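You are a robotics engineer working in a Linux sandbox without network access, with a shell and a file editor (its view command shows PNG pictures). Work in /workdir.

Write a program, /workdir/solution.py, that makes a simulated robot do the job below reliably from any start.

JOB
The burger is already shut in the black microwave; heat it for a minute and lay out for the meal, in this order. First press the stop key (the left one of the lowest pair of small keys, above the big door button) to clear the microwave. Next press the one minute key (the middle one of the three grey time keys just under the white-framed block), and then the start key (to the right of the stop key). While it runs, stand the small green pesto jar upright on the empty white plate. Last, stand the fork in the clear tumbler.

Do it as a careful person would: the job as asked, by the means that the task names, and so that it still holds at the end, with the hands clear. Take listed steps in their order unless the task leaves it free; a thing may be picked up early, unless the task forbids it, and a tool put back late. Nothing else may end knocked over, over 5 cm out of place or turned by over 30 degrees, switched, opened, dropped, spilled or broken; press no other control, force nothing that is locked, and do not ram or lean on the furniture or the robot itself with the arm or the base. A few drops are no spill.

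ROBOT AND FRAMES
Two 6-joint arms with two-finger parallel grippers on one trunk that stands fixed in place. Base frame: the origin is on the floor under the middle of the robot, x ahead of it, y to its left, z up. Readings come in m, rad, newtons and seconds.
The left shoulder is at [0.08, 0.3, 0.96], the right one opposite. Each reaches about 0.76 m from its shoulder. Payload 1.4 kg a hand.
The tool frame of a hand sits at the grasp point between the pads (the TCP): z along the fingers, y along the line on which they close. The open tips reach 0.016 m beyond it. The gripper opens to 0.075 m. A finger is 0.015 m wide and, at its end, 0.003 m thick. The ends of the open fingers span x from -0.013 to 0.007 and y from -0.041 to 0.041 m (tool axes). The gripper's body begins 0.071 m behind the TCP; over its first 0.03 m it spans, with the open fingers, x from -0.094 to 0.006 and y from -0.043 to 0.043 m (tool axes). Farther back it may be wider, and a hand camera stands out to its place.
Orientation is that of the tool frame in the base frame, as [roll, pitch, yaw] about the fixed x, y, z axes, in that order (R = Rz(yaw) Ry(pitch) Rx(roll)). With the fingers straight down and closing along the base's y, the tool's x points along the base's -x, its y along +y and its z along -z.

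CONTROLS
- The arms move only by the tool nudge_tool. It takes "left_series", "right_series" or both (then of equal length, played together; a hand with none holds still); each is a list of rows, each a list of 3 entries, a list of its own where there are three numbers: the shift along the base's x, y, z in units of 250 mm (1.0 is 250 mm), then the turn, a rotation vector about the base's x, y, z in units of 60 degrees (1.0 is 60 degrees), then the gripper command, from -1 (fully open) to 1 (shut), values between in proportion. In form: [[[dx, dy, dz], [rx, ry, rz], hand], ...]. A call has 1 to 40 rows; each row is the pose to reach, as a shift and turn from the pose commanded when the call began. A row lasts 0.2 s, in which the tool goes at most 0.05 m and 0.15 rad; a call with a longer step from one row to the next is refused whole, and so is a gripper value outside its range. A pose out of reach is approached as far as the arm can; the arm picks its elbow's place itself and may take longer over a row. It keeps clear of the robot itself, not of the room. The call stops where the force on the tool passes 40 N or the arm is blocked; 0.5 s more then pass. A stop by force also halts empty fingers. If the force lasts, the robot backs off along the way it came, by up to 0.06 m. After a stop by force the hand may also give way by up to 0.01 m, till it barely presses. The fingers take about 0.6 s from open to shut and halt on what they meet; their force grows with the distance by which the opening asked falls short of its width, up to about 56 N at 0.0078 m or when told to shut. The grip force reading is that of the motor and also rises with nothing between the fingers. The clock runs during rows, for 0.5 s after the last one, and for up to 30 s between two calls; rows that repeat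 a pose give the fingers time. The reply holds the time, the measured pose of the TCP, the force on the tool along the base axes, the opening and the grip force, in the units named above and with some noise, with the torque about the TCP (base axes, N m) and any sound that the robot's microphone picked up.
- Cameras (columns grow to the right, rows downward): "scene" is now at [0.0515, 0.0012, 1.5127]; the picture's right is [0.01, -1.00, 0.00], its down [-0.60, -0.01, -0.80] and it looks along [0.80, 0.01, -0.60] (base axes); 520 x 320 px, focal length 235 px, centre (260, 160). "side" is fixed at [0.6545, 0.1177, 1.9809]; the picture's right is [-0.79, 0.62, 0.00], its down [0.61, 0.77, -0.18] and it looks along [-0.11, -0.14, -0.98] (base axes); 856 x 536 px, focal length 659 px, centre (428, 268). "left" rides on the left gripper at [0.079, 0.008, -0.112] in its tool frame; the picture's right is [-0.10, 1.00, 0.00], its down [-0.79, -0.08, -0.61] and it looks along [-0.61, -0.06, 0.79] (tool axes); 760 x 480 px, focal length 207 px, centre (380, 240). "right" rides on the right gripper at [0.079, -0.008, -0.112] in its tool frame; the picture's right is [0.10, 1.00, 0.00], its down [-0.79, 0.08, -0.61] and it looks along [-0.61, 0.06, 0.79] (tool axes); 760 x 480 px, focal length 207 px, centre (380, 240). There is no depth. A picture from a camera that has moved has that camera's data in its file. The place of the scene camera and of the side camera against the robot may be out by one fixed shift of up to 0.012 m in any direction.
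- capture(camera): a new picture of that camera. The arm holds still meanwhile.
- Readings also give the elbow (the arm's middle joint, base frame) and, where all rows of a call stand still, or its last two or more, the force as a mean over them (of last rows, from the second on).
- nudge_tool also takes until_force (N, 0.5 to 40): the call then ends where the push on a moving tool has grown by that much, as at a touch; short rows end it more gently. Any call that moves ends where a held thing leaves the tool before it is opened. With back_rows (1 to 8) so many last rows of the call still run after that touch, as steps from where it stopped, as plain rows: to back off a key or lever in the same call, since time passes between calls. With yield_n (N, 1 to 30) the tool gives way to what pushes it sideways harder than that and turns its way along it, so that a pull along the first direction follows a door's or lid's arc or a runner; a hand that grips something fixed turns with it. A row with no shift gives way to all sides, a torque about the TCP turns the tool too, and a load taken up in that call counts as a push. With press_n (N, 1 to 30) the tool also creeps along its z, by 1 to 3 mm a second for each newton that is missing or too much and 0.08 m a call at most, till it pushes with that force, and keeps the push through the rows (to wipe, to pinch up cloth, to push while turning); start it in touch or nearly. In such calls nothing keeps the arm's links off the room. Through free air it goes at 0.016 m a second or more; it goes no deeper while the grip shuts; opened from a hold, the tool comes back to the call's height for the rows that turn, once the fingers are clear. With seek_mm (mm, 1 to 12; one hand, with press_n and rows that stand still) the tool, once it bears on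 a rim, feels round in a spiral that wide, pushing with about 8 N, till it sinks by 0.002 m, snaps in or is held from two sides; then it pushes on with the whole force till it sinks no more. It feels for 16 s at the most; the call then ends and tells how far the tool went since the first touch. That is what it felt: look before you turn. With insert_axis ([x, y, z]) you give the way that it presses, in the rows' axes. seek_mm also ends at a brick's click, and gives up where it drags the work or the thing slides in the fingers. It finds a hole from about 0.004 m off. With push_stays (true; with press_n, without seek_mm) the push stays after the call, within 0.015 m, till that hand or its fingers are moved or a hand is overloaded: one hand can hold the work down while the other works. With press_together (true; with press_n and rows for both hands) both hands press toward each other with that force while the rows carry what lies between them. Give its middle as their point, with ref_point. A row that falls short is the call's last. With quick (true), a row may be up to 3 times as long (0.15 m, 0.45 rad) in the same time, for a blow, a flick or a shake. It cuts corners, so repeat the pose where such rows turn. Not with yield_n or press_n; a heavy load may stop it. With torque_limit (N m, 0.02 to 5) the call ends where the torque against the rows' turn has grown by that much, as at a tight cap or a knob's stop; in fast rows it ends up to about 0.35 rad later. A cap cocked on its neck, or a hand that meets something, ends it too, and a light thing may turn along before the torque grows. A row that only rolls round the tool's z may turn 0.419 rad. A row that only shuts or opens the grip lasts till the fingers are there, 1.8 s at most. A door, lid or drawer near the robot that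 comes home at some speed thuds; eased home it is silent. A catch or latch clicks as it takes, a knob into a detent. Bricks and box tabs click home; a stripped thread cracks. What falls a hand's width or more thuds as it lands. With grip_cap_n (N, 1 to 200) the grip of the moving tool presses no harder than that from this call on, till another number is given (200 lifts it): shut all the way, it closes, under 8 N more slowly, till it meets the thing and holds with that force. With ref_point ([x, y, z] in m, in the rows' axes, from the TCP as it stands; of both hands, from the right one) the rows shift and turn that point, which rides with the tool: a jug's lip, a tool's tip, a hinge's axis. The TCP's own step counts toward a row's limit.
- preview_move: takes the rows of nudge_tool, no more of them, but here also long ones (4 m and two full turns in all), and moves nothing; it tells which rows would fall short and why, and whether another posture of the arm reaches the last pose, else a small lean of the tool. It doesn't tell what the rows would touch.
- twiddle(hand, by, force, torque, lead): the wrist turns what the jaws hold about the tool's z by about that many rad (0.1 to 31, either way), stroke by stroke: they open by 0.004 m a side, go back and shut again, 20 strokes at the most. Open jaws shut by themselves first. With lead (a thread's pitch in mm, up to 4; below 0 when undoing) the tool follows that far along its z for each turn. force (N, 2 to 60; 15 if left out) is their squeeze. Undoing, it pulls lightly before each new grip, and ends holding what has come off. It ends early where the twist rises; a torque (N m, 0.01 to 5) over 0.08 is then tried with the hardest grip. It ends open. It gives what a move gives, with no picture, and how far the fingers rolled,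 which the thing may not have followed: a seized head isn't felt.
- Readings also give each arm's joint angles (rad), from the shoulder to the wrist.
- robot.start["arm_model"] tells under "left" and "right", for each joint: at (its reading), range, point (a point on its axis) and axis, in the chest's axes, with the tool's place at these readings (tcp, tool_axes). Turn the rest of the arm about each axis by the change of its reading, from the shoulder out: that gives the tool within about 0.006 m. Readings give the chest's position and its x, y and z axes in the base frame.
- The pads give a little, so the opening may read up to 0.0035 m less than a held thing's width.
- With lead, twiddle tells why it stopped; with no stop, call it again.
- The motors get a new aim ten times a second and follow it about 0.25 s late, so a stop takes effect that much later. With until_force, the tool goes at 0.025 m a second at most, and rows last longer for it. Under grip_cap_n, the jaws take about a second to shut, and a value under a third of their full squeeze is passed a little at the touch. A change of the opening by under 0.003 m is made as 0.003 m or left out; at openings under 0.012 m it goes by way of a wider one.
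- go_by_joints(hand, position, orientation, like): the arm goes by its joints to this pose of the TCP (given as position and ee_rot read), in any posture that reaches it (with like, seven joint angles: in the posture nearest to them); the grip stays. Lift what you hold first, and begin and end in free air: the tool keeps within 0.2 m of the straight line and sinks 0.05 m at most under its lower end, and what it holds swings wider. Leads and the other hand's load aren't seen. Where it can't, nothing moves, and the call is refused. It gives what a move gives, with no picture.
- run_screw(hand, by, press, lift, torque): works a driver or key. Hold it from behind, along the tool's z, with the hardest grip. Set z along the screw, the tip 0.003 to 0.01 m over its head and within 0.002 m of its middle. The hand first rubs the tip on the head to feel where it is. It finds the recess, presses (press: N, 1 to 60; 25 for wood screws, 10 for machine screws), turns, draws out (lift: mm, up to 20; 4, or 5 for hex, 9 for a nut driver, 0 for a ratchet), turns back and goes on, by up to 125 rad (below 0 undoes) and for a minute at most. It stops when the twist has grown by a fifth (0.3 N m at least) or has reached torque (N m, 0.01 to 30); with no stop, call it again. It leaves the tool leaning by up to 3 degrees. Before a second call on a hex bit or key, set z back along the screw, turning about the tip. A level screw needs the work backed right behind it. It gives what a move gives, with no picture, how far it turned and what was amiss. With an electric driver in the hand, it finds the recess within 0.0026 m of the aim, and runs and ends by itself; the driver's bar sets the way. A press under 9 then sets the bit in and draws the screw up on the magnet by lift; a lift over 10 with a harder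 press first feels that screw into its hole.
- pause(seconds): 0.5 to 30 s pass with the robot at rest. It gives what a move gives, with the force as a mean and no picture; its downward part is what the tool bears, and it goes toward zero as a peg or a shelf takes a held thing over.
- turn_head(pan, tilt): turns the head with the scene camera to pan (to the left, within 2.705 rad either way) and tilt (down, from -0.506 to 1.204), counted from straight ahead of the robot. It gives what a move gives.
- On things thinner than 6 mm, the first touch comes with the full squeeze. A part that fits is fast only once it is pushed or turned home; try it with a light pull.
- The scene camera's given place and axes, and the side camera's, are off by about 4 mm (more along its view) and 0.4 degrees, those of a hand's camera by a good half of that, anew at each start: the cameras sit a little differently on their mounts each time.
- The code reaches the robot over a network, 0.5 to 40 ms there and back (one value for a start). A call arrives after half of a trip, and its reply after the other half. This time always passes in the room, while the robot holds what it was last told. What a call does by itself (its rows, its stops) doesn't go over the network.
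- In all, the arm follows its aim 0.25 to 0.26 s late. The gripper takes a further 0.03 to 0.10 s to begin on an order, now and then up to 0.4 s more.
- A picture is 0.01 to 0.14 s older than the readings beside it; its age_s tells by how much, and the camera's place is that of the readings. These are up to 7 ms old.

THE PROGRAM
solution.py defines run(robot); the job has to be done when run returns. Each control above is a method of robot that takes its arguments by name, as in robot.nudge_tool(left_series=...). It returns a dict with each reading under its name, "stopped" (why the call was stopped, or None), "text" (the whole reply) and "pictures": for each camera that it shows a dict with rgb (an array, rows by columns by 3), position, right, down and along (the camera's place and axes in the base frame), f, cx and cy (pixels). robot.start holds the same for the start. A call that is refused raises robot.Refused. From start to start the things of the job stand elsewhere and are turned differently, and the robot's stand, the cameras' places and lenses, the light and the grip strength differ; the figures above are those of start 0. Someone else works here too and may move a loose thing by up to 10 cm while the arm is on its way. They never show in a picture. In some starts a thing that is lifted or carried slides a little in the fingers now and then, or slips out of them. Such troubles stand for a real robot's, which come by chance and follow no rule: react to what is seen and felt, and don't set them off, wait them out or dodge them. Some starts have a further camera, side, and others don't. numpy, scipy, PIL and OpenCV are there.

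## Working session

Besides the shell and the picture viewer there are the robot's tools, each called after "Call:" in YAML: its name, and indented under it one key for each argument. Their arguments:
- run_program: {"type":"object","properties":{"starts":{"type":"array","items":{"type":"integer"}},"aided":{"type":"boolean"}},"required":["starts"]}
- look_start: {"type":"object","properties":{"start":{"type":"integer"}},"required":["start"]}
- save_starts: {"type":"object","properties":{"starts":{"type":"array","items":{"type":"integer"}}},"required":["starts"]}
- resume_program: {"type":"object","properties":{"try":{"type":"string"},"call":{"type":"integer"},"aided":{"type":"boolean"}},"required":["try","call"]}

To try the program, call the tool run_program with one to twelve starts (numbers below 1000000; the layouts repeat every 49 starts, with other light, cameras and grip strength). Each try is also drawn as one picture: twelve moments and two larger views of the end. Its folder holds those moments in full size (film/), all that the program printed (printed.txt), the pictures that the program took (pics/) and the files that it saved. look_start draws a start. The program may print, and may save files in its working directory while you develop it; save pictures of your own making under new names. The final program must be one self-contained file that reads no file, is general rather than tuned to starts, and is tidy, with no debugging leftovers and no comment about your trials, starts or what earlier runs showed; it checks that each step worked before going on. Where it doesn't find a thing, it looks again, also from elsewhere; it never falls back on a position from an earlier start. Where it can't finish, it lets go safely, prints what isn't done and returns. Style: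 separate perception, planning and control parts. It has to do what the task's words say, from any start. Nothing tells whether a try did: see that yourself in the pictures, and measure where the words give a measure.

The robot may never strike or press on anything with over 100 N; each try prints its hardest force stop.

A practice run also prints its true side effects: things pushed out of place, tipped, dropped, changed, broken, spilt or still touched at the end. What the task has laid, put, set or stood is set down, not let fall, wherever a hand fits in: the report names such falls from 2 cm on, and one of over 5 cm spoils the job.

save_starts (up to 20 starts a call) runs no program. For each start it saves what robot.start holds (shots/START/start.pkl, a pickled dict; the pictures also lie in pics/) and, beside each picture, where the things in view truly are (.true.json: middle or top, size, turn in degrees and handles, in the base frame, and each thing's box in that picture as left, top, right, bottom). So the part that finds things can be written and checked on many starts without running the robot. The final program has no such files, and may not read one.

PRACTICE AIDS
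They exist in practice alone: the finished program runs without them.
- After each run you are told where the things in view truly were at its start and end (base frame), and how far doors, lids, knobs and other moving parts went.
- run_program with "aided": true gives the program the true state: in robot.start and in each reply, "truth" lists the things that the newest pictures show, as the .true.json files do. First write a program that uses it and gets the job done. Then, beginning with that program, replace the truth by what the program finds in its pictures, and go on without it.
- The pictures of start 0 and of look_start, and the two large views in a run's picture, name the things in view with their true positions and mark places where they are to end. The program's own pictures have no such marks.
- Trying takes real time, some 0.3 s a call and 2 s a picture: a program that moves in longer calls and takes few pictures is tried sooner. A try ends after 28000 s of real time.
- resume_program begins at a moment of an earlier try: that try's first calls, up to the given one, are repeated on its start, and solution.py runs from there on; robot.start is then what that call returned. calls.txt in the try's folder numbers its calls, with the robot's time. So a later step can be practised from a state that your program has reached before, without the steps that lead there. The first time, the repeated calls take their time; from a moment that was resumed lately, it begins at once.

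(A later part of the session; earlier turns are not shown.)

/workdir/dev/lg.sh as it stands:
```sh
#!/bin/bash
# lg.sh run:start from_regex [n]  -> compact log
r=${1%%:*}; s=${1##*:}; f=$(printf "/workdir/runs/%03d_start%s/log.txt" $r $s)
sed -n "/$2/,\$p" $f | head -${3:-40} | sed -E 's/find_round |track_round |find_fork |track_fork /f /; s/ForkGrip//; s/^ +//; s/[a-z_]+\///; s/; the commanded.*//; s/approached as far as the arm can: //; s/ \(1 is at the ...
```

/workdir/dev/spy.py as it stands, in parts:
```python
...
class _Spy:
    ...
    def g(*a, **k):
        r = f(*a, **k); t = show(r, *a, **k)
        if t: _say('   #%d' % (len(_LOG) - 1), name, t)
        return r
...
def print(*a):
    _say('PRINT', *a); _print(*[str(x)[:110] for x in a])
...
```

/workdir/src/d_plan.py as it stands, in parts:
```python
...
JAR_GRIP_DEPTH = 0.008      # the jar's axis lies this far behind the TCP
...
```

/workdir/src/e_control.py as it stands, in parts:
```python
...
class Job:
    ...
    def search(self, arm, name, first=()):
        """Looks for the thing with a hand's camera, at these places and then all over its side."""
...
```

```bash
cd /workdir
cat > dev/t_depth.py <<'EOF'
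import re,glob,sys,numpy as np
rows=[]
for r in sys.argv[1:]:
  for d in sorted(glob.glob('/workdir/runs/%03d_start*'%int(r))):
    L=open(d+'/log.txt').read().split('\n'); z0=None; got=[]
    for l in L:
        m=re.search(r'grip/set_fingers R .* p\(\S+ \S+ (\S+)\)',l)
        if m: z0=float(m[1]); got=[]
        if 'FORCED' in l or 'set_jar_down' in l: 
            if got: break
        m=re.search(r'carry_jar/steer R .* p\(\S+ \S+ (\S+)\).* w(\d+) lag(\S+) in\((\S+) (\S+) (\S+)\) tilt(\S+)/p(\S+)',l)
        if m and z0: 
            z,w,lag,x,y,zz,t,p=[float(v) if v!='None' else 0 for v in m.groups()]; p=np.radians(p)
            got.append((-(zz*np.cos(p)-x*np.sin(p)), 43+(zz*np.sin(p)+x*np.cos(p)), z-z0, lag, np.degrees(p),w))
    if len(got)>2: g=np.array(got); rows.append([*g[1,:2],g[2:,2].min(),g[2:,2].max(),g[2:,3].mean(),g[1,4],g[1,5]])
rows=np.array(rows); np.set_printoptions(precision=0,suppress=True)
print(len(rows),'cols: TCP beyond axis, TCP over foot, min rise, max rise, lag, pitch, width')
for q in (0,10,50,90,100): print(q,np.percentile(rows,q,axis=0))
EOF
python dev/t_depth.py 16 17 22; for s in 34555 453 433 436 45685 437; do echo == $s; bash dev/lg.sh 22:$s 'FORCED' 3 | sed -E 's/ F\([^)]*\)//; s/ R n/ n/' | cut -c1-110; done
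```

```text
24 cols: TCP beyond axis, TCP over foot, min rise, max rise, lag, pitch, width
0 [  4.  25.  32.  42. -28.  38.  57.]
10 [  6.  32.  37.  43. -25.  41.  57.]
50 [  8.  39.  40.  47. -20.  46.  58.]
90 [ 11.  47.  45.  61. -18.  47.  59.]
100 [ 16.  55.  47.  87. -16.  55.  59.]
== 34555
FORCED SLIP 0
51 _st2 n5 d(14 52 -4) p(490 -106 1002) w0 lag-2 in(141 -35 -54) tilt90/p40
52 _st2/steer n3 d(9 50 -16) p(501 -55 988) w0 lag0 in(154 -61 -88) tilt90/p41
== 453
FORCED SLIP 0
30 _st2 n3 d(-8 -23 0) p(561 -356 1005) w0 lag-5 in(114 36 -24) tilt90/p38
32 lower n3 d(0 0 -16) p(562 -357 996) w0 lag2 in(108 37 -32) tilt90/p37
== 433
FORCED SLIP 0
49 _st2 n5 d(24 48 2) p(442 -180 993) w0 lag-2 in(45805 -28888 40601) tilt99/p42 heard: crash, thud
51 lower n3 d(0 0 -16) p(444 -180 984) w0 lag5 in(46320 -28895 39992) tilt99/p41
== 436
FORCED SLIP 1
56 _st2 n4 d(-5 38 1) p(501 5 1002) w0 lag9 in(64 -6 -3) tilt23/p37
#35 f right e plate 0.57 (456 39 914) err(-4 -2)
== 45685
FORCED SLIP 1
50 _st2 n4 d(7 36 -1) p(408 -188 989) w46 lag3 in(37 -13 28) tilt13/p59
#31 find_held_jar SLID by(0 -0 -16)
== 437
FORCED SLIP 0
55 _st2 n4 d(16 34 -0) p(583 18 999) w0 lag6 in(64 -11 -2) tilt0/p37
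#34 f right e plate 0.62 (582 14 901) err(2 -2)
```

```bash
cd /workdir; ls; wc -l src/*.py; cat src/d_plan.py
```

```text
build.py
dev
final_v1.py
m1.png
m2.png
pics
runs
shots
solution.py
src
src_ctx2
src_ctx3
src_ctx4
src_ctx5
src_ctx6
start0
   88 src/a_head.py
  484 src/b_things.py
  154 src/c_panel.py
  304 src/d_plan.py
  620 src/e_control.py
 1650 total
# ======================================================================================
# Planning
# ======================================================================================

class Setback(Exception):
    """Something didn't go as planned; the step may start over."""


class Kinematics:
    """One arm's six moving joints, for reach checks and for paths that are straight in the joints."""
    JOINTS = [0, 1, 3, 4, 5, 6]

    def __init__(self, start, side):
        model, chest = start["arm_model"][side], np.array(start["chest position"])
        self.zero, self.limits, points, axes = (np.array(model[key], float)[self.JOINTS]
                                                for key in ("at", "range", "point", "axis"))
        self.points, self.axes = points + chest, axes / np.linalg.norm(axes, axis=1, keepdims=True)
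        self.tool = Pose(model["tcp"] + chest, Rotation.from_matrix(np.array(model["tool_axes"]).T).as_matrix())

    def forward(self, angles):
        """For rows of joint angles: the TCP, the tool axes, and the joints' points and axes."""
        turned, shift, points, axes = np.tile(np.eye(3), (len(angles), 1, 1)), np.zeros((len(angles), 3)), [], []
        for point, axis, change in zip(self.points, self.axes, (angles - self.zero).T):
            points.append(turned @ point + shift)
            axes.append(turned @ axis)
            turned = turned @ turn(np.outer(change, axis))
            shift = points[-1] - turned @ point
        return turned @ self.tool.position + shift, turned @ self.tool.axes, np.stack(points, 1), np.stack(axes, 1)

    def solve(self, poses):
        """Joint angles for each pose, and whether they reach it with some play left."""
        positions, orientations = (np.array(part) for part in zip(*poses))
        angles = np.tile([0, 0.3, 1.6, 0.3, 1.57, 0], (len(poses), 1))
        for _ in range(25):
            tcp, tool, points, axes = self.forward(angles)
            error = np.c_[positions - tcp, 0.2 * turn_between(tool, orientations)]
            rates = np.concatenate([np.cross(axes, tcp[:, None] - points), 0.2 * axes], 2)
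            damped = rates @ rates.transpose(0, 2, 1) + 1e-4 * np.eye(6)
            step = np.linalg.solve(damped, rates @ error[..., None])[..., 0]
            step /= np.maximum(1, 2 * np.abs(step).max(axis=1, keepdims=True))
            angles = np.clip(angles + step, *self.limits.T)
        play = np.minimum(angles - self.limits[:, 0], self.limits[:, 1] - angles).min(axis=1)
        return angles, (np.linalg.norm(error, axis=1) < 1e-3) & (play > 0.06) & (angles[:, 2] > 0.5)

    def strain(self, choices):
        """A cost for each list of poses: endless if one is out of reach, and high for a nearly straight, wobbly arm."""
        angles, reached = self.solve([pose for poses in choices for pose in poses])
        costs = np.where(reached, 30 * np.maximum(0, 0.9 - angles[:, 2]), np.inf)
        return costs.reshape(len(choices), -1).max(axis=1)

    def heading_to(self, place):
        return heading_of(place - self.points[0])

    def distance_to(self, place):
        return apart(place, self.points[0])

    def wrist(self, poses):
        """Points round the joint at the forearm's end, which the tool's pose alone doesn't fix."""
        ball = np.vstack([arc(52 * np.cos(angle), 52 * np.sin(angle), 13) for angle in (0, -0.6, -1.2)]) / 1000
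        return (self.forward(self.solve(poses)[0])[2][:, 3, None] + ball).reshape(-1, 3)

    def overhead(self, start, end, points):
        """A path that lifts these points of the hand over all loose things, swings across and comes down."""
        first, last = self.solve([start, end])[0]
        raised = np.linspace(first, last, 12)
        for _ in range(3):
            tcp, axes, joints, _ = self.forward(raised)
            lowest = tcp[:, 2] + (axes[:, 2] @ points.T).min(axis=1)
            raised[:, 1] -= np.maximum(0, CLEAR_HEIGHT - lowest) / apart(tcp, joints[:, 1])
        corners = np.vstack([first, raised, last])
        tcp, axes = self.forward(corners)[:2]
        rows = np.r_[0, rows_needed(np.diff(tcp, axis=0), turn_between(axes[:-1], axes[1:]), 0.049).cumsum()]
        marks = np.linspace(0, rows[-1], int(1.05 * rows[-1]) + 2)[1:]
        stops = map(Pose, *self.forward(np.column_stack([np.interp(marks, rows, joint) for joint in corners.T]))[:2])
        return straight(start, *stops, step=0.049)


def rows_needed(shift, turning, step):
    return np.maximum(np.linalg.norm(shift, axis=-1) / step, np.linalg.norm(turning, axis=-1) / 0.149)


def straight(start, *stops, step=0.04):
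    """Poses along straight lines from the start through the stops."""
    path = []
    for begin, end in zip((start, *stops), stops):
        shift, turning = end.position - begin.position, turn_between(begin.axes, end.axes)
        parts = np.linspace(0, 1, int(0.999 * rows_needed(shift, turning, step)) + 2)[1:]
        path += [Pose(begin.position + shift * part, turn(turning * part) @ begin.axes) for part in parts]
    return path


def hand_points(opening):
    """Points on the outside of the fingers, the gripper's body, the camera and the wrist."""
    finger = ((0, 4, 16), (5, 12, -17), (-25, 12, -17), (6, 22, -55), (-30, 22, -55), (-65, 22, -60))
    fingers = [(x, side * (500 * opening + out), z) for side in (-1, 1) for x, out, z in finger]
    body = list(product((-94, -60, -27, 6), (-43, 0, 43), (-71, -101)))
    camera = list(product((35, 65, 95), (-20, 20), (-98, -126)))
    wrist = [(-44 + x, y, z) for x, y, _ in arc(38, 0, 7) for z in (-150, -200)]
    return np.array(fingers + body + camera + wrist) / 1000


class Obstacle(NamedTuple):
    foot: np.ndarray
    radius: float
    height: float


def swept(poses, opening):
    return np.vstack([pose.carry(hand_points(opening)) for pose in poses])


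def clearance(points, obstacles):
    gaps = [(apart(points, foot) - radius, points[:, 2] - foot[2] - height) for foot, radius, height in obstacles]
    return min(np.where(np.minimum(*gap) > 0, np.hypot(*gap), np.maximum(*gap)).min() for gap in gaps)


def crowding(points, obstacles):
    """The cost of having these points of the robot close to the obstacles."""
    return 3000 * max(0.0, 0.025 - clearance(points, obstacles))


def cheapest(kinematics, choices, what):
    """Of (cost, poses, plan) choices, the plan of the cheapest whose poses are all in reach."""
    choices = sorted(choices, key=lambda choice: choice[0])
    for first in range(0, len(choices), 60):
        costs, poses, plans = zip(*choices[first:first + 60])
        costs = costs + kinematics.strain(poses)
        if costs.min() < np.inf:
            return plans[costs.argmin()]
    raise Setback(f"{what} is out of reach")


CLEAR_HEIGHT = COUNTER + 0.13
CAMERA = np.array([0.079, 0.0, -0.112])
WRIST = np.array([-0.044, 0.0, -0.24])
KEY_TIP = np.array([0.002, 0.0, 0.0165])
JAR_GRIP_DEPTH = 0.008      # the jar's axis lies this far behind the TCP
JAR_WIDTHS = 0.054, 0.066   # of a grip on its body; the neck and the lid are narrower
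JAR_CARRY = 0.042           # its foot over the counter: clear of the plate's rim, and no long fall
JAR_LIFT = 0.075 * UP       # as commanded; the soft arm hangs lower
JAR_HULL = np.vstack([arc(31, 0, 9), arc(31, 90, 9)]) / 1000
FORK_OPENING = 0.032


def tip_pose(point, axes):
    return Pose(point - axes @ KEY_TIP, axes)


def key_approach(panel, key, axes):
    """From above to just before a key."""
    u, v = KEYS[key]
    return [tip_pose(panel.point(u, height, -gap), axes) for height, gap in ((min(v, 25), 40), (v - 6, 34), (v, 27))]


def key_axes(panel, pitch, roll):
    """From the left, with the camera beside the fingers, and allowing for the panel's seeming tilt."""
    return panel.axes.T @ panel.upright.axes @ tool_axes(heading_of(panel.axes[2]) - 16, pitch, roll)


def key_sweep(kinematics, panel, key, slant):
    """Points of the hand and the wrist on their way to the key."""
    axes = key_axes(panel.upright, *slant)
    poses = key_approach(panel.upright, key, axes) + [tip_pose(panel.upright.point(*KEYS[key]), axes)]
    return np.vstack([swept(poses, 0), kinematics.wrist(poses)])


def plan_key_slant(kinematics, panel, key, obstacles):
    """Pitch and roll for a key, and the room they leave.

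    Fingers skid least with the wrist low, but it has to clear the things on the counter.
    """
    choices = []
    for slant in product(range(8, 21, 3), (95, 75, 60)):
        room = clearance(key_sweep(kinematics, panel, key, slant), obstacles)
        pressed = tip_pose(panel.point(*KEYS[key], 12), key_axes(panel, *slant))
        choices.append((slant[0] - 0.25 * slant[1] - 2000 * min(room, 0.025), [pressed], (slant, room)))
    return cheapest(kinematics, choices, f"the {key} key")


def plan_spare_spot(kinematics, panel, jar, bareness_at):
    """A bare spot beside the jar where it is out of the wrist's way to the keys."""
    points = np.vstack([key_sweep(kinematics, panel, key, (11, 95)) for key in KEYS])
    spots = [jar + (x, y, 0) for x in (0, -0.03, -0.06) for y in np.arange(-0.24, 0.25, 0.02)]
    return min(spots, key=lambda spot: (100 * apart(spot, jar) - 400 * min(bareness_at(spot), 0.85)
                                        + crowding(points, [Obstacle(spot, 0.04, 0.09)])))


def key_stroke(start, panel, reach):
    """One push by `reach` mm and back; it rises by as much as the fingers would skid down under a high wrist."""
    rise = -0.07 * (start.axes @ WRIST * 1000) @ panel.axes[1] - 2
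    marks = [(0, reach - 3), (rise, reach), (rise, reach),
             (rise + 4, reach - 10), (rise + 10, reach - 20), (rise + 20, reach - 32)]
    return [start.shifted(np.array([0, -up, inward]) @ panel.axes / 1000) for up, inward in marks]


def plan_overview(kinematics, place):
    """A pose from which the hand's camera shows the counter round this place."""
    choices, outward = [], kinematics.heading_to(place)
    for pitch, distance in product(range(45, 91, 5), (0.34, 0.38)):
        axes = tool_axes(outward, pitch)
        camera = place - distance * tool_axes(outward, pitch - 10)[:, 2]
        pose = Pose(camera - axes @ CAMERA, axes)
        choices.append((abs(pitch - 75) + 100 * (0.38 - distance), [pose], pose))
    return cheapest(kinematics, choices, "a view of the counter")


def jar_pose(foot, axes):
    """The grip: well below the jar's shoulder, as far as that leaves the camera clear of the counter."""
    height = np.clip(0.027 - axes[2] @ (0.095, 0, -0.098), 0.037, 0.05)
    return Pose(foot + height * UP + JAR_GRIP_DEPTH * axes[:, 2], axes)


def jar_overlook(foot, axes):
    return jar_pose(foot, axes).backed(0.13).shifted(0.045 * UP)


def plan_jar_grip(kinematics, jar, plate, obstacles):
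    """Tool axes with which the jar can be both taken and stood on the plate."""
    choices, outward = [], kinematics.heading_to(plate)
    for pitch, swerve, short in product((30, 33, 36, 39, 42, 46, 52, 60), (0, -15, 15, -30, 30), (0, 0.012, 0.025)):
        axes = tool_axes(kinematics.heading_to(jar) + swerve, pitch)
        grip, over_plate = jar_pose(jar, axes), jar_pose(plate - short * level(outward), tool_axes(outward, pitch))
        poses = [grip, jar_overlook(jar, axes), grip.backed(0.09), grip.shifted(JAR_LIFT), over_plate.shifted(JAR_LIFT)]
        cost = abs(pitch - 42) + abs(swerve) + 800 * short + crowding(swept(poses[:3], FULL_OPENING), obstacles)
        choices.append((cost, poses, axes))
    return cheapest(kinematics, choices, "the jar or the plate")


def plan_set_down(kinematics, held, spot, obstacles):
    """The pose that stands the jar, which has the pose `held` in tool axes, on this spot or a little short of it."""
    choices, outward = [], kinematics.heading_to(spot)
    for swerve, short in product((0, -15, 15, -30, 30), (0, 0.006, 0.012, 0.018, 0.025, 0.032)):
        axes = turn(np.radians(outward + swerve - heading_of(held.axes[2])) * UP) @ held.axes.T
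        pose = Pose(spot - short * level(outward) - axes @ held.position, axes)
        poses = [pose, pose.shifted(JAR_LIFT - PLATE_FLOOR * UP), pose.backed(0.08)]
        choices.append((abs(swerve) + 600 * short + crowding(swept(poses, FULL_OPENING), obstacles), poses, pose))
    return cheapest(kinematics, choices, "the jar's place")


@dataclass
class ForkGrip:
    """A way to take the fork; the end on the camera's side will go down into the tumbler."""
    tines_down: bool
    tilt: float     # of the fingers, along the fork and away from its lower end
    lean: float     # of the fingers, across the fork

    @property
    def along(self):
        return -0.033 if self.tines_down else 0.007

    def pose(self, fork):
        """With the fingertips on the counter."""
        low_end = level(fork.heading + (0 if self.tines_down else 180))
        upright = np.c_[low_end, np.cross(-UP, low_end), -UP]
        axes = upright @ Rotation.from_euler("XY", [self.lean, -self.tilt], degrees=True).as_matrix()
        spot = fork.place + self.along * level(fork.heading) + 0.007 * UP
        return Pose(spot - (FINGERTIP - 0.007 / -axes[2, 2]) * axes[:, 2], axes)

    def overlook(self, fork, distance, outward=None):
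        """Drawn back so that the camera sees all of the fork; with a heading, raised toward it for reach."""
        pose = self.pose(fork)
        if outward is not None:
            pose = Pose(pose.position, turn(np.radians(12) * level(outward - 90)) @ pose.axes)
        pose = pose.backed(distance)
        x, _, z = pose.local(fork.pose.carry(FORK_HULL)).T
        return pose.shifted(max(0.0, (x - 0.2 * z - 0.09).max()) * pose.axes[:, 0])


def plan_fork_grip(kinematics, fork, obstacles):
    choices, outward = [], kinematics.heading_to(fork.place)
    for tines_down, tilt, lean in product((True, False), range(-10, 36, 5), range(-30, 31, 5)):
        grip = ForkGrip(tines_down, tilt, lean)
        poses = [grip.pose(fork), grip.pose(fork).backed(0.04),
                 grip.overlook(fork, 0.055), grip.overlook(fork, 0.12, outward)]
        cost = abs(tilt) + 1.5 * abs(lean) + 5 * (not tines_down) + crowding(swept(poses, FORK_OPENING), obstacles)
        choices.append((cost, poses, grip))
    return cheapest(kinematics, choices, "the fork")


def tumbler_overlook(kinematics, tumbler):
    """Beside the tumbler, so that a held fork doesn't hide it."""
    heading = kinematics.heading_to(tumbler)
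    return Pose(tumbler + 0.215 * UP - 0.07 * level(heading) + 0.07 * level(heading + 90), tool_axes(heading + 10, 45))


def plan_insertion(kinematics, outline, tumbler, obstacles):
    """Poses for the fork with this outline in tool axes: its end over the tumbler's middle, and on the floor."""
    run = outline[outline[:, 0].argmax()] - outline[outline[:, 0].argmin()]
    tilt = np.degrees(np.arctan2(-run[2], run[0]))
    choices, counter = [], Obstacle(tumbler, 1.0, 0.005)
    for pitch, swerve in product(range(-16, 45, 4), (0, -15, 15, -30, 30)):
        axes = tool_axes(kinematics.heading_to(tumbler) + swerve, pitch)
        hanging = outline @ axes.T
        lowest = hanging[:, 2].min()
        inside, end = hanging[hanging[:, 2] < lowest + TUMBLER_RIM], hanging[hanging[:, 2] < lowest + 0.01]
        entry = Pose(tumbler + TUMBLER_RIM * UP - at_height(end.mean(axis=0), lowest), axes)
        middle = (inside.min(axis=0) + inside.max(axis=0)) / 2
        rest = Pose(tumbler + TUMBLER_FLOOR * UP - at_height(middle, lowest), axes)
        poses = [rest, entry.shifted(0.05 * UP), rest.backed(0.07)]
        cost = 0.1 * (pitch + tilt - 18) ** 2 + abs(swerve) + crowding(swept(poses, 0.05), [*obstacles, counter])
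        choices.append((cost, poses, (entry, rest)))
    return cheapest(kinematics, choices, "the tumbler")
```

```bash
cd /workdir; cat src/e_control.py
```

```text
# ======================================================================================
# Control: the robot
# ======================================================================================

class Machine:
    """The robot with its newest readings."""

    def __init__(self, robot):
        self.robot, self.readings = robot, robot.start
        self.left, self.right = Arm(self, "left"), Arm(self, "right")
        self.head = None

    @property
    def clock(self):
        return self.readings["clock"]

    def move(self, paths):
        """Plays a path for each of the given arms."""
        length = max(map(len, paths.values()))
        paths = {arm: path + path[-1:] * (length - len(path)) for arm, path in paths.items()}
        for first in range(0, length, 40):
            parts = {arm: path[first:first + 40] for arm, path in paths.items()}
            series = {f"{arm.side}_series": arm.rows(part) for arm, part in parts.items()}
            try:
                self.readings = self.robot.nudge_tool(**series)
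            except self.robot.Refused as refusal:
                raise Setback(f"a move was refused: {refusal}") from refusal
            stopped, short = self.readings["stopped"], "out of reach" in self.readings["text"]
            for arm, part in parts.items():
                if stopped or short:
                    arm.aim = arm.pose
                else:
                    arm.aim = part[-1]
                    arm.lag, arm.droop = arm.aim.position - arm.pose.position, arm.aim.axes @ arm.pose.axes.T
            way_left = max(apart(arm.aim.position, path[-1].position) for arm, path in paths.items())
            if stopped or (short and way_left > 0.02):
                raise Setback(f"a move was cut short: {stopped or 'out of reach'}")

    def wait_until(self, clock):
        while self.clock < clock:
            self.readings = self.robot.pause(seconds=float(np.clip(clock - self.clock, 0.5, 30)))

    def heard(self, sound):
        return any(line.startswith("heard") and sound in line for line in self.readings["text"].splitlines())

    def picture(self, camera):
        return self.robot.capture(camera=camera)["pictures"][camera]

    def look(self, head=(0.0, 0.8)):
        """The head camera's picture with the head at this pan and tilt, less the arms."""
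        if head != self.head:
            self.readings, self.head = self.robot.turn_head(pan=head[0], tilt=head[1]), head
        view = View(self.picture("scene"))
        for arm in (self.left, self.right):
            for part in arm.parts():
                view.hide(part)
        return view


class Load(NamedTuple):
    """A thing in the hand."""
    pose: Pose              # in tool axes
    hull: np.ndarray        # points in its own axes
    finder: Callable        # finds that pose anew in the hand's picture
    taken_at: Pose          # the hand's pose when it took it
    ground: float           # the counter's height there, by this hand's readings

    @property
    def points(self):
        return self.pose.carry(self.hull)


class Arm:
    def __init__(self, machine, side):
        self.machine, self.side = machine, side
        self.kinematics = Kinematics(machine.robot.start, side)
        self.aim = self.pose            # the commanded pose
        self.lag = np.zeros(3)          # by how much the soft joints stay behind it
        self.droop = np.eye(3)          # the same for the turn
        self.opening = FULL_OPENING     # as commanded
        self.load = None
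        self.camera_offset = np.zeros(3)

    def reading(self, name):
        return self.machine.readings[f"{self.side}_{name}"]

    @property
    def pose(self):
        return Pose(np.array(self.reading("position")), Rotation.from_euler("xyz", self.reading("ee_rot")).as_matrix())

    @property
    def width(self):
        return self.reading("gripper_width")

    @property
    def holds(self):
        return self.load is not None and self.width > 0.002

    @property
    def parked(self):
        return np.linalg.norm(self.pose.position - PARK[self.side].position) < 0.05

    def parts(self):
        """Sets of points that span the gripper, the camera with its stalk, and the forearm."""
        points = self.pose.carry(hand_points(self.width))
        corners = 0.045 * np.vstack([np.eye(3), -np.eye(3)])
        return points[:36], points[36:48], np.vstack([points[48:], self.reading("elbow") + corners])

    def rows(self, path):
        grip = 1 - 2 * self.opening / FULL_OPENING
        return [[((pose.position - self.aim.position) / 0.25).tolist(),
                 (turn_between(self.aim.axes, pose.axes) / np.radians(60)).tolist(), grip] for pose in path]

    def follow(self, path):
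        self.machine.move({self: path})

    def go(self, *stops, step=0.04):
        self.follow(straight(self.aim, *stops, step=step))

    def route(self, pose):
        points = hand_points(self.opening)
        return self.kinematics.overhead(self.aim, pose, np.vstack([points, self.load.points]) if self.holds else points)

    def travel(self, pose):
        self.follow(self.route(pose))

    def shift(self, shift, step=0.04):
        self.go(self.aim.shifted(shift), step=step)

    def steer(self, pose, step=0.02):
        """Goes to the pose, allowing for the lag."""
        self.go(Pose(pose.position + self.lag, self.droop @ pose.axes), step=step)

    def settle(self, pose, within=0.003):
        for _ in range(2):
            if np.linalg.norm(pose.position - self.pose.position) > within:
                self.steer(pose)

    def lower(self, floor):
        """Sinks in short steps till the hand rests on something, which is expected near the height `floor`.

        Returns how far the command went on beyond the touch.
        """
        stalled = 0.0
        while stalled < (0.008 if self.pose.position[2] < floor + 0.012 else 0.03):
            before = self.pose.position[2]
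            if before < floor - 0.025:
                break
            step = np.clip(before - floor - 0.008, 0.006, 0.016)
            self.shift(-step * UP, step=0.006)
            sunk = before - self.pose.position[2]
            stalled = stalled + step - sunk if sunk < 0.6 * step else 0.0
        return stalled

    def set_down(self, floor):
        """Lowers the load till it stands, and eases off the push."""
        self.shift(self.lower(floor) * UP, step=0.01)

    def set_fingers(self, opening):
        self.opening, self.load = opening, None
        self.follow([self.aim] * 2)

    def grip(self, load, least, most):
        """Shuts on a thing whose width lies between least and most."""
        self.set_fingers(0.0)
        if not least < self.width < most:
            raise Setback("the fingers did not close on the thing")
        self.load = load

    def release(self):
        """Opens just enough to be free of anything between the fingers."""
        self.set_fingers(min(FULL_OPENING, self.width + 0.025) if self.width > self.opening + 0.002 else self.opening)

    def finger_look(self, picture):
        return (picture, *self.pose, self.width)

    def look(self, hide_load=True):
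        picture, pose = dict(self.machine.picture(self.side)), self.pose
        picture["position"] = picture["position"] + pose.axes @ self.camera_offset
        view = hand_view(picture, *pose, self.width)
        if self.holds and hide_load:
            view.hide(pose.carry(self.load.points))
        return view

    def check_hold(self):
        """Allows for a slide of the load between the pads."""
        self.load = self.load._replace(pose=self.load.finder(self.look(hide_load=False), self.pose, self.load.pose))


# ======================================================================================
# Control: the job
# ======================================================================================

PARK = {"left": Pose(np.array([0.16, 0.58, 1.15]), tool_axes(70, 40)),
        "right": Pose(np.array([0.30, -0.33, 1.20]), tool_axes(0, 5))}
HEAD_POSES = [(0.0, 0.8), (-0.35, 0.6), (0.35, 0.85)]
LOOKOUTS = {"left": [(0.45, 0.27), (0.55, 0.15), (0.42, 0.08)], "right": [(0.47, -0.22), (0.52, -0.05)]}
SHAPES = {"jar": jar_shape, "plate": plate_shape, "tumbler": tumbler_shape}
SIZES = {"jar": (0.03, 0.09), "plate": (0.1, 0.02), "tumbler": (0.04, TUMBLER_RIM)}
# The least score at which a thing counts as seen: by the head's camera, and by a hand's.
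ENOUGH = {"jar": (0.42, 0.42), "plate": (0.45, 0.45), "tumbler": (0.29, 0.4), "fork": (0.4, 0.55)}
ATTEMPTS = 5


class Job:
    def __init__(self, robot):
        self.machine = Machine(robot)
        self.arms = self.left, self.right = self.machine.left, self.machine.right
        self.known = {}         # where each thing was last seen
        self.panel = None
        self.slants = {}        # the hand's pitch and roll for each key
        self.room_needed = 0.016
        self.keyed = False      # whether a time may have been entered
        self.started = None     # when the microwave began to run
        self.spare_spot = None  # where the jar waits if it is in the way of the keys
        self.tines_down = None  # which way round the fork hung over the tumbler, once it has

    # ---- looking

    def spot(self, view, name, near=None, reach=0.14, z=COUNTER):
        """The thing in this picture, or None."""
        if name == "fork":
            sighting = find_fork(view, self.known["tumbler"], near, reach)
        else:
            sighting = find_round(view, SHAPES[name], near, reach, z)
        if sighting.score < ENOUGH[name][view.pivot is not None]:
            return None
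        self.known[name] = at_height(sighting.place, COUNTER)
        return sighting

    def search(self, arm, name, first=()):
        """Looks for the thing with a hand's camera, at these places and then all over its side."""
        for place in [*first, *(at_height(lookout, COUNTER) for lookout in LOOKOUTS[arm.side])]:
            arm.travel(plan_overview(arm.kinematics, place))
            sighting = self.spot(arm.look(), name, place, 0.16)
            if sighting:
                return sighting
        return None

    def survey(self, name):
        """Finds the thing anew, with the head camera or else with the hands'."""
        if any(self.spot(self.machine.look(head), name) for head in HEAD_POSES):
            return
        for arm in self.arms[::-1] if name in ("jar", "plate") else self.arms:
            if not arm.holds:
                sighting = self.search(arm, name)
                self.park(arm)
                if sighting:
                    return
        raise Setback(f"the {name} is not to be seen")

    def glance(self, name):
        return self.spot(self.machine.look(), name, self.known[name])

    def obstacles(self, *names):
        return [Obstacle(self.known[name], *SIZES[name]) for name in names]

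    # ---- getting ready, and clear

    def park(self, *arms):
        self.machine.move({arm: arm.route(PARK[arm.side]) for arm in arms})

    def get_ready(self):
        start = self.machine.robot.start
        looks = {arm: [arm.finger_look(start["pictures"][arm.side])] for arm in self.arms}
        self.park(*self.arms)
        for arm in self.arms:
            arm.camera_offset = camera_offset(looks[arm] + [arm.finger_look(self.machine.picture(arm.side))])[0]
        for name in ("plate", "jar", "tumbler"):
            self.survey(name)

    def withdraw(self, arm):
        """Takes an empty hand out from between the things."""
        if arm.parked:
            return
        with suppress(Setback):
            arm.release()
            if arm.pose.position[2] < CLEAR_HEIGHT + 0.05:
                arm.steer(arm.pose.backed(0.06))
        with suppress(Setback):
            self.park(arm)

    def put_back(self, arm):
        with suppress(Setback):
            arm.travel(arm.load.taken_at.shifted(0.04 * UP))
            arm.set_down(arm.load.taken_at.position[2])
        arm.release()

    def attempt(self, step):
        """Runs a step, and after a setback clears the empty hands and starts over."""
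        for tries_left in reversed(range(ATTEMPTS)):
            try:
                return step()
            except Setback as setback:
                print(f"Setback: {setback}.")
                for arm in self.arms:
                    if arm.holds and not tries_left:
                        self.put_back(arm)
                    if not arm.holds:
                        self.withdraw(arm)
                if not tries_left:
                    raise

    # ---- the microwave

    def see_panel(self):
        """Brings the panel's place up to date and tells the minutes on its display."""
        for _ in range(4):
            view, before = self.right.look(), self.panel
            panel = track_panel(view, before)
            jump = np.linalg.norm(panel.origin - before.origin)
            if panel.score > 0.5 and jump < 0.12:
                self.panel = panel
                if jump < 0.02:
                    return read_minutes(view, panel)
        self.panel = None
        raise Setback("the microwave's keys are not to be seen")

    def face_panel(self):
        """Brings the hand before the panel and plans its ways to the keys; tells how much room they leave."""
        if self.panel is None:
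            panels = (find_panel(self.machine.look(head)) for head in HEAD_POSES)
            self.panel = next((panel for panel in panels if panel and panel.score > 0.35), None)
        if self.panel is None:
            raise Setback("the microwave's panel is not to be seen")
        arm = self.right
        arm.opening = 0.0
        heading = arm.kinematics.heading_to(self.panel.origin)
        arm.travel(tip_pose(self.panel.origin - 0.14 * level(heading) + 0.05 * UP, tool_axes(heading - 20, 20, 95)))
        self.see_panel()
        plans = {key: plan_key_slant(arm.kinematics, self.panel, key, self.obstacles("jar", "plate")) for key in KEYS}
        self.slants = {key: slant for key, (slant, _) in plans.items()}
        return min(room for _, room in plans.values())

    def make_room(self):
        """Faces the keys; if the jar stands in the wrist's way to them, it is put aside first."""
        arm = self.right
        if not arm.holds:
            self.survey("jar")
            if self.face_panel() > self.room_needed:
                return
            self.park(arm)
            bareness_at = partial(bareness, self.machine.look())
            self.spare_spot = plan_spare_spot(arm.kinematics, self.panel, self.known["jar"], bareness_at)
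            self.take_jar(arm)
        self.carry_jar(arm, self.spare_spot)
        self.set_jar_down(arm, at_height(self.spare_spot, arm.load.ground))
        if not self.spot(arm.look(), "jar", self.spare_spot):
            raise Setback("the jar is not seen standing where it was put aside")
        self.face_panel()

    def push(self, key, depth):
        """Closes in on the key look by look and pushes it once, by `depth` mm; tells whether it clicked."""
        arm = self.right
        arm.go(*key_approach(self.panel, key, key_axes(self.panel, *self.slants[key])))
        for _ in range(8):
            if "leant on" in self.machine.readings["text"] or arm.lag[2] < -0.022:
                self.room_needed += 0.015
                raise Setback("the arm is held up on its way to the keys")
            self.see_panel()
            tip = self.panel.locate(arm.pose.carry(KEY_TIP))
            miss, gap = np.subtract(KEYS[key], tip[:2]) - (0, 1.2), -tip[2]
            if gap < 4.5:
                break
            arm.shift(np.r_[miss * (0.9 if gap > 8 else 0.5), 0.5 * gap] @ self.panel.axes / 1000, step=0.01)
        on_target = gap < 4.5 and (np.abs(miss) < (4.5, 3.5)).all()
        arm.follow(key_stroke(arm.aim, self.panel, gap + depth) if on_target else [arm.aim.backed(0.025)])
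        return self.machine.heard("click")

    def leave_keys(self):
        self.right.go(tip_pose(self.panel.point(0, 10, -55), key_axes(self.panel, 14, 95)))

    def press(self, key, wanted=None):
        """Pushes the key, deeper each time, till it clicks or the display shows the wanted minutes."""
        for depth in (3, 3, 4, 5, 6):
            clicked = self.push(key, depth)
            if clicked and wanted is None:
                return
            for _ in range(3 if wanted else 0):
                if self.see_panel() == wanted:
                    return
                self.leave_keys()
            if clicked:
                break
        raise Setback(f"the {key} key did not work")

    def start_microwave(self):
        self.make_room()
        self.press("stop")
        if self.keyed:      # a running microwave is only paused by the first press
            self.press("stop")
        self.keyed = True
        self.press("one minute", " 1")
        self.press("start", " 0")
        self.started = self.machine.clock
        self.leave_keys()

    # ---- the jar

    def take_jar(self, arm):
        """Closes in on the jar look by look, and grips it."""
        arm.opening = FULL_OPENING
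        for _ in range(3):
            jar = self.known["jar"]
            axes = plan_jar_grip(arm.kinematics, jar, self.known["plate"], self.obstacles("plate", "tumbler"))
            arm.travel(jar_overlook(jar, axes))
            seen = self.spot(arm.look(), "jar", jar)
            if not seen:
                break
            if apart(seen.place, jar) > 0.035:
                continue
            for distance, leash, enough in ((0.095, 0.008, 0.42), (0.055, 0.004, 0.25)):
                arm.steer(jar_pose(seen.place, axes).backed(distance))
                seen = track_round(arm.look(), jar_shape, seen.place, leash)
                if seen.score < enough:
                    arm.go(jar_overlook(jar, axes))
                    break
            else:
                arm.steer(jar_pose(seen.place, axes))
                arm.settle(jar_pose(seen.place, axes))
                held = seen.pose.seen_from(arm.pose)
                held = Pose(held.position * (1, 0, 1), held.axes)
                return arm.grip(Load(held, JAR_HULL, find_held_jar, arm.pose, seen.place[2]), *JAR_WIDTHS)
        raise Setback("the jar is not where it was")

    def regrip_jar(self, arm, foot):
        """Stands the jar down where it hangs, and takes it anew."""
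        arm.set_down(arm.pose.position[2] - foot[2] + arm.load.ground)
        arm.set_fingers(FULL_OPENING)
        arm.steer(arm.pose.backed(0.08))
        self.known["jar"] = at_height(foot, COUNTER)
        self.take_jar(arm)

    def carry_jar(self, arm, place):
        """Brings the jar low over the place; in short stretches, so that it drags nothing far if it slides down.

        Once it has slid to its neck or lid, it goes no farther than it must to stand on something flat.
        """
        for _ in range(24):
            arm.check_hold()
            here, spot, weak = arm.pose, at_height(place, arm.load.ground), arm.width < JAR_WIDTHS[0]
            foot = here.carry(arm.load.pose.position)
            low, from_plate = spot[2] + JAR_CARRY - foot[2], apart(foot, self.known["plate"])
            goal = plan_set_down(arm.kinematics, arm.load.pose, spot, self.obstacles("tumbler"))
            if weak and from_plate > 0.135:
                self.regrip_jar(arm, foot)
            elif weak and from_plate < 0.05:
                return
            elif low > 0.014:
                arm.steer(here.shifted(low * UP), step=0.015)
            elif apart(here.position, goal.position) > 0.015:
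                stop = straight(here, goal, step=0.06)[0]
                arm.steer(Pose(at_height(stop.position, goal.position[2] + JAR_CARRY), stop.axes), step=0.025)
            else:
                return
        raise Setback("the jar does not come along")

    def set_jar_down(self, arm, spot):
        pose = plan_set_down(arm.kinematics, arm.load.pose, spot, self.obstacles("tumbler"))
        arm.steer(pose.shifted(0.016 * UP))
        arm.set_down(pose.position[2])
        arm.release()
        arm.go(pose.backed(0.08), pose.backed(0.12).shifted(0.06 * UP))

    def place_jar(self, arm):
        """Carries the jar over the plate, makes sure of that, and sets it down in the middle."""
        for _ in range(3):
            if not self.glance("plate"):
                self.spot(arm.look(), "plate", self.known["plate"])
            self.carry_jar(arm, self.known["plate"])
            plate = track_round(arm.look(), plate_shape, self.known["plate"])
            if plate.score > 0.6 and apart(plate.place, self.known["plate"]) < 0.04:
                self.known["plate"] = at_height(plate.place, COUNTER)
                return self.set_jar_down(arm, plate.place + PLATE_FLOOR * UP)
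        raise Setback("the plate is not where it was")

    def jar_on_plate(self, view):
        jar = self.spot(view, "jar", self.known["plate"], z=COUNTER + PLATE_FLOOR)
        plate = self.spot(view, "plate", self.known["plate"])
        return bool(jar and plate and apart(jar.place, plate.place) < 0.045)

    def arm_for_jar(self):
        """The right arm, unless the jar or the plate is far off for it and nearer to the left."""
        left, right = (max(arm.kinematics.distance_to(self.known[name]) for name in ("jar", "plate"))
                       for arm in self.arms)
        return self.left if right > max(0.6, left + 0.02) else self.right

    def stand_jar(self):
        arm = next((arm for arm in self.arms if arm.holds), None)
        if arm is None:
            if self.right.parked:
                if self.jar_on_plate(self.machine.look()):
                    return
                self.survey("jar")
            arm = self.arm_for_jar()
            if arm is self.left:
                self.park(self.right)
            self.take_jar(arm)
        self.place_jar(arm)
        if not self.jar_on_plate(arm.look()):
            raise Setback("the jar is not seen standing on the plate")
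        self.park(arm)

    # ---- the fork

    def follow_fork(self, arm, fork, leash):
        """The fork as the hand sees it now, or None if it doesn't lie as it did."""
        view = arm.look()
        seen = track_fork(view, fork, leash)
        rival = track_fork(view, find_fork(view, self.known["tumbler"], fork.place, 0.12))
        moved = rival.score > seen.score + 0.04 and apart(rival.place, seen.place) > 0.025
        return seen if seen.score > 0.63 and level(seen.heading) @ level(fork.heading) > 0.95 and not moved else None

    def take_fork(self, arm):
        """Closes in on the fork look by look, and grips it with the fingertips on the counter."""
        arm.opening = FORK_OPENING
        self.spot(self.machine.look(), "fork")
        for _ in range(3):
            fork = self.search(arm, "fork", [self.known["fork"]] if "fork" in self.known else [])
            if not fork:
                break
            grip = plan_fork_grip(arm.kinematics, fork, self.obstacles("tumbler", "jar", "plate"))
            arm.travel(grip.overlook(fork, 0.12, arm.kinematics.heading_to(fork.place)))
            for leash, distance in ((0.01, 0.055), (0.006, 0.022), (0.002, 0.012)):
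                fork = self.follow_fork(arm, fork, leash)
                if not fork:
                    break
                pose = grip.pose(fork)
                arm.steer(grip.overlook(fork, distance) if distance > 0.03 else pose.backed(distance))
            else:
                arm.lower(pose.position[2])
                arm.grip(Load(fork.pose.seen_from(pose), FORK_HULL, find_held_fork, pose, fork.place[2]), 0.003, 0.02)
                return arm.go(pose.backed(0.04), step=0.015)
        raise Setback("the fork is not to be seen")

    def check_fork(self, arm):
        """A fork that has swung in the fingers can't be aimed; it is laid down, to be taken anew."""
        before = arm.load.pose
        arm.check_hold()
        if np.linalg.norm(turn_between(before.axes, arm.load.pose.axes)) > 0.2:
            self.put_back(arm)
            raise Setback("the fork has swung in the fingers")

    def tumbler_stays(self, tumbler):
        if self.glance("tumbler") and apart(self.known["tumbler"], tumbler) > 0.035:
            raise Setback("the tumbler has been moved")
        self.known["tumbler"] = at_height(tumbler, COUNTER)

    def place_fork(self, arm):
        """Hangs the fork over the tumbler, makes sure of that, and lowers it to the floor."""
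        for _ in range(3):
            expected = self.known["tumbler"]
            arm.travel(tumbler_overlook(arm.kinematics, expected))
            self.check_fork(arm)
            tumbler = self.spot(arm.look(), "tumbler", expected)
            if not tumbler:
                self.survey("tumbler")
            elif apart(tumbler.place, expected) < 0.04:
                break
        else:
            raise Setback("the tumbler is not where it was")
        plan = partial(plan_insertion, arm.kinematics, tumbler=tumbler.place, obstacles=self.obstacles("jar", "plate"))
        arm.go(plan(arm.load.points)[0].shifted(0.04 * UP), step=0.03)
        self.check_fork(arm)
        entry, rest = plan(arm.load.points)
        self.tines_down = arm.load.pose.axes[0, 0] > 0
        arm.settle(entry.shifted(0.022 * UP))
        self.tumbler_stays(tumbler.place)
        arm.steer(entry.shifted(-0.025 * UP))
        arm.steer(rest.shifted(0.025 * UP))
        arm.set_down(rest.position[2])
        if abs(arm.pose.position[2] - rest.position[2]) > 0.022:
            raise Setback("the fork did not come to rest on the tumbler's floor")
        self.tumbler_stays(tumbler.place)
        arm.set_fingers(0.05)
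        arm.go(rest.backed(0.09).shifted(0.015 * UP), rest.backed(0.12).shifted(0.08 * UP))

    def fork_in_tumbler(self, arm):
        for distance in (0, 0.05):
            arm.travel(tumbler_overlook(arm.kinematics, self.known["tumbler"]).backed(distance))
            view = arm.look()
            tumbler = self.spot(view, "tumbler", self.known["tumbler"])
            if find_standing_fork(view, tumbler.place if tumbler else self.known["tumbler"], self.tines_down) > 0.6:
                return True
        return False

    def stand_fork(self):
        arm = self.left
        if not arm.holds:
            if self.tines_down is not None and self.fork_in_tumbler(arm):
                return self.park(arm)
            self.survey("tumbler")
            self.take_fork(arm)
        self.place_fork(arm)
        if not self.fork_in_tumbler(arm):
            raise Setback("the fork is not seen standing in the tumbler")
        self.park(arm)

    def finish(self):
        """Waits out the minute, and brings the jar back if it is then seen off the plate."""
        self.machine.wait_until(self.started + 60)
        view = self.machine.look()
        if self.jar_on_plate(view):
            return
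        if self.spot(view, "jar") and apart(self.known["jar"], self.known["plate"]) > 0.07:
            self.stand_jar()


def run(robot):
    job = Job(robot)
    steps = {"finding the things": job.get_ready, "starting the microwave": job.start_microwave,
             "standing the jar on the plate": job.stand_jar, "standing the fork in the tumbler": job.stand_fork,
             "waiting for the microwave": job.finish}
    for index, step in enumerate(steps.values()):
        try:
            job.attempt(step)
        except (Setback, robot.Refused) as trouble:
            print(f"Not done: {', '.join(list(steps)[index:])} ({trouble}).")
            return
    print("Done.")
```

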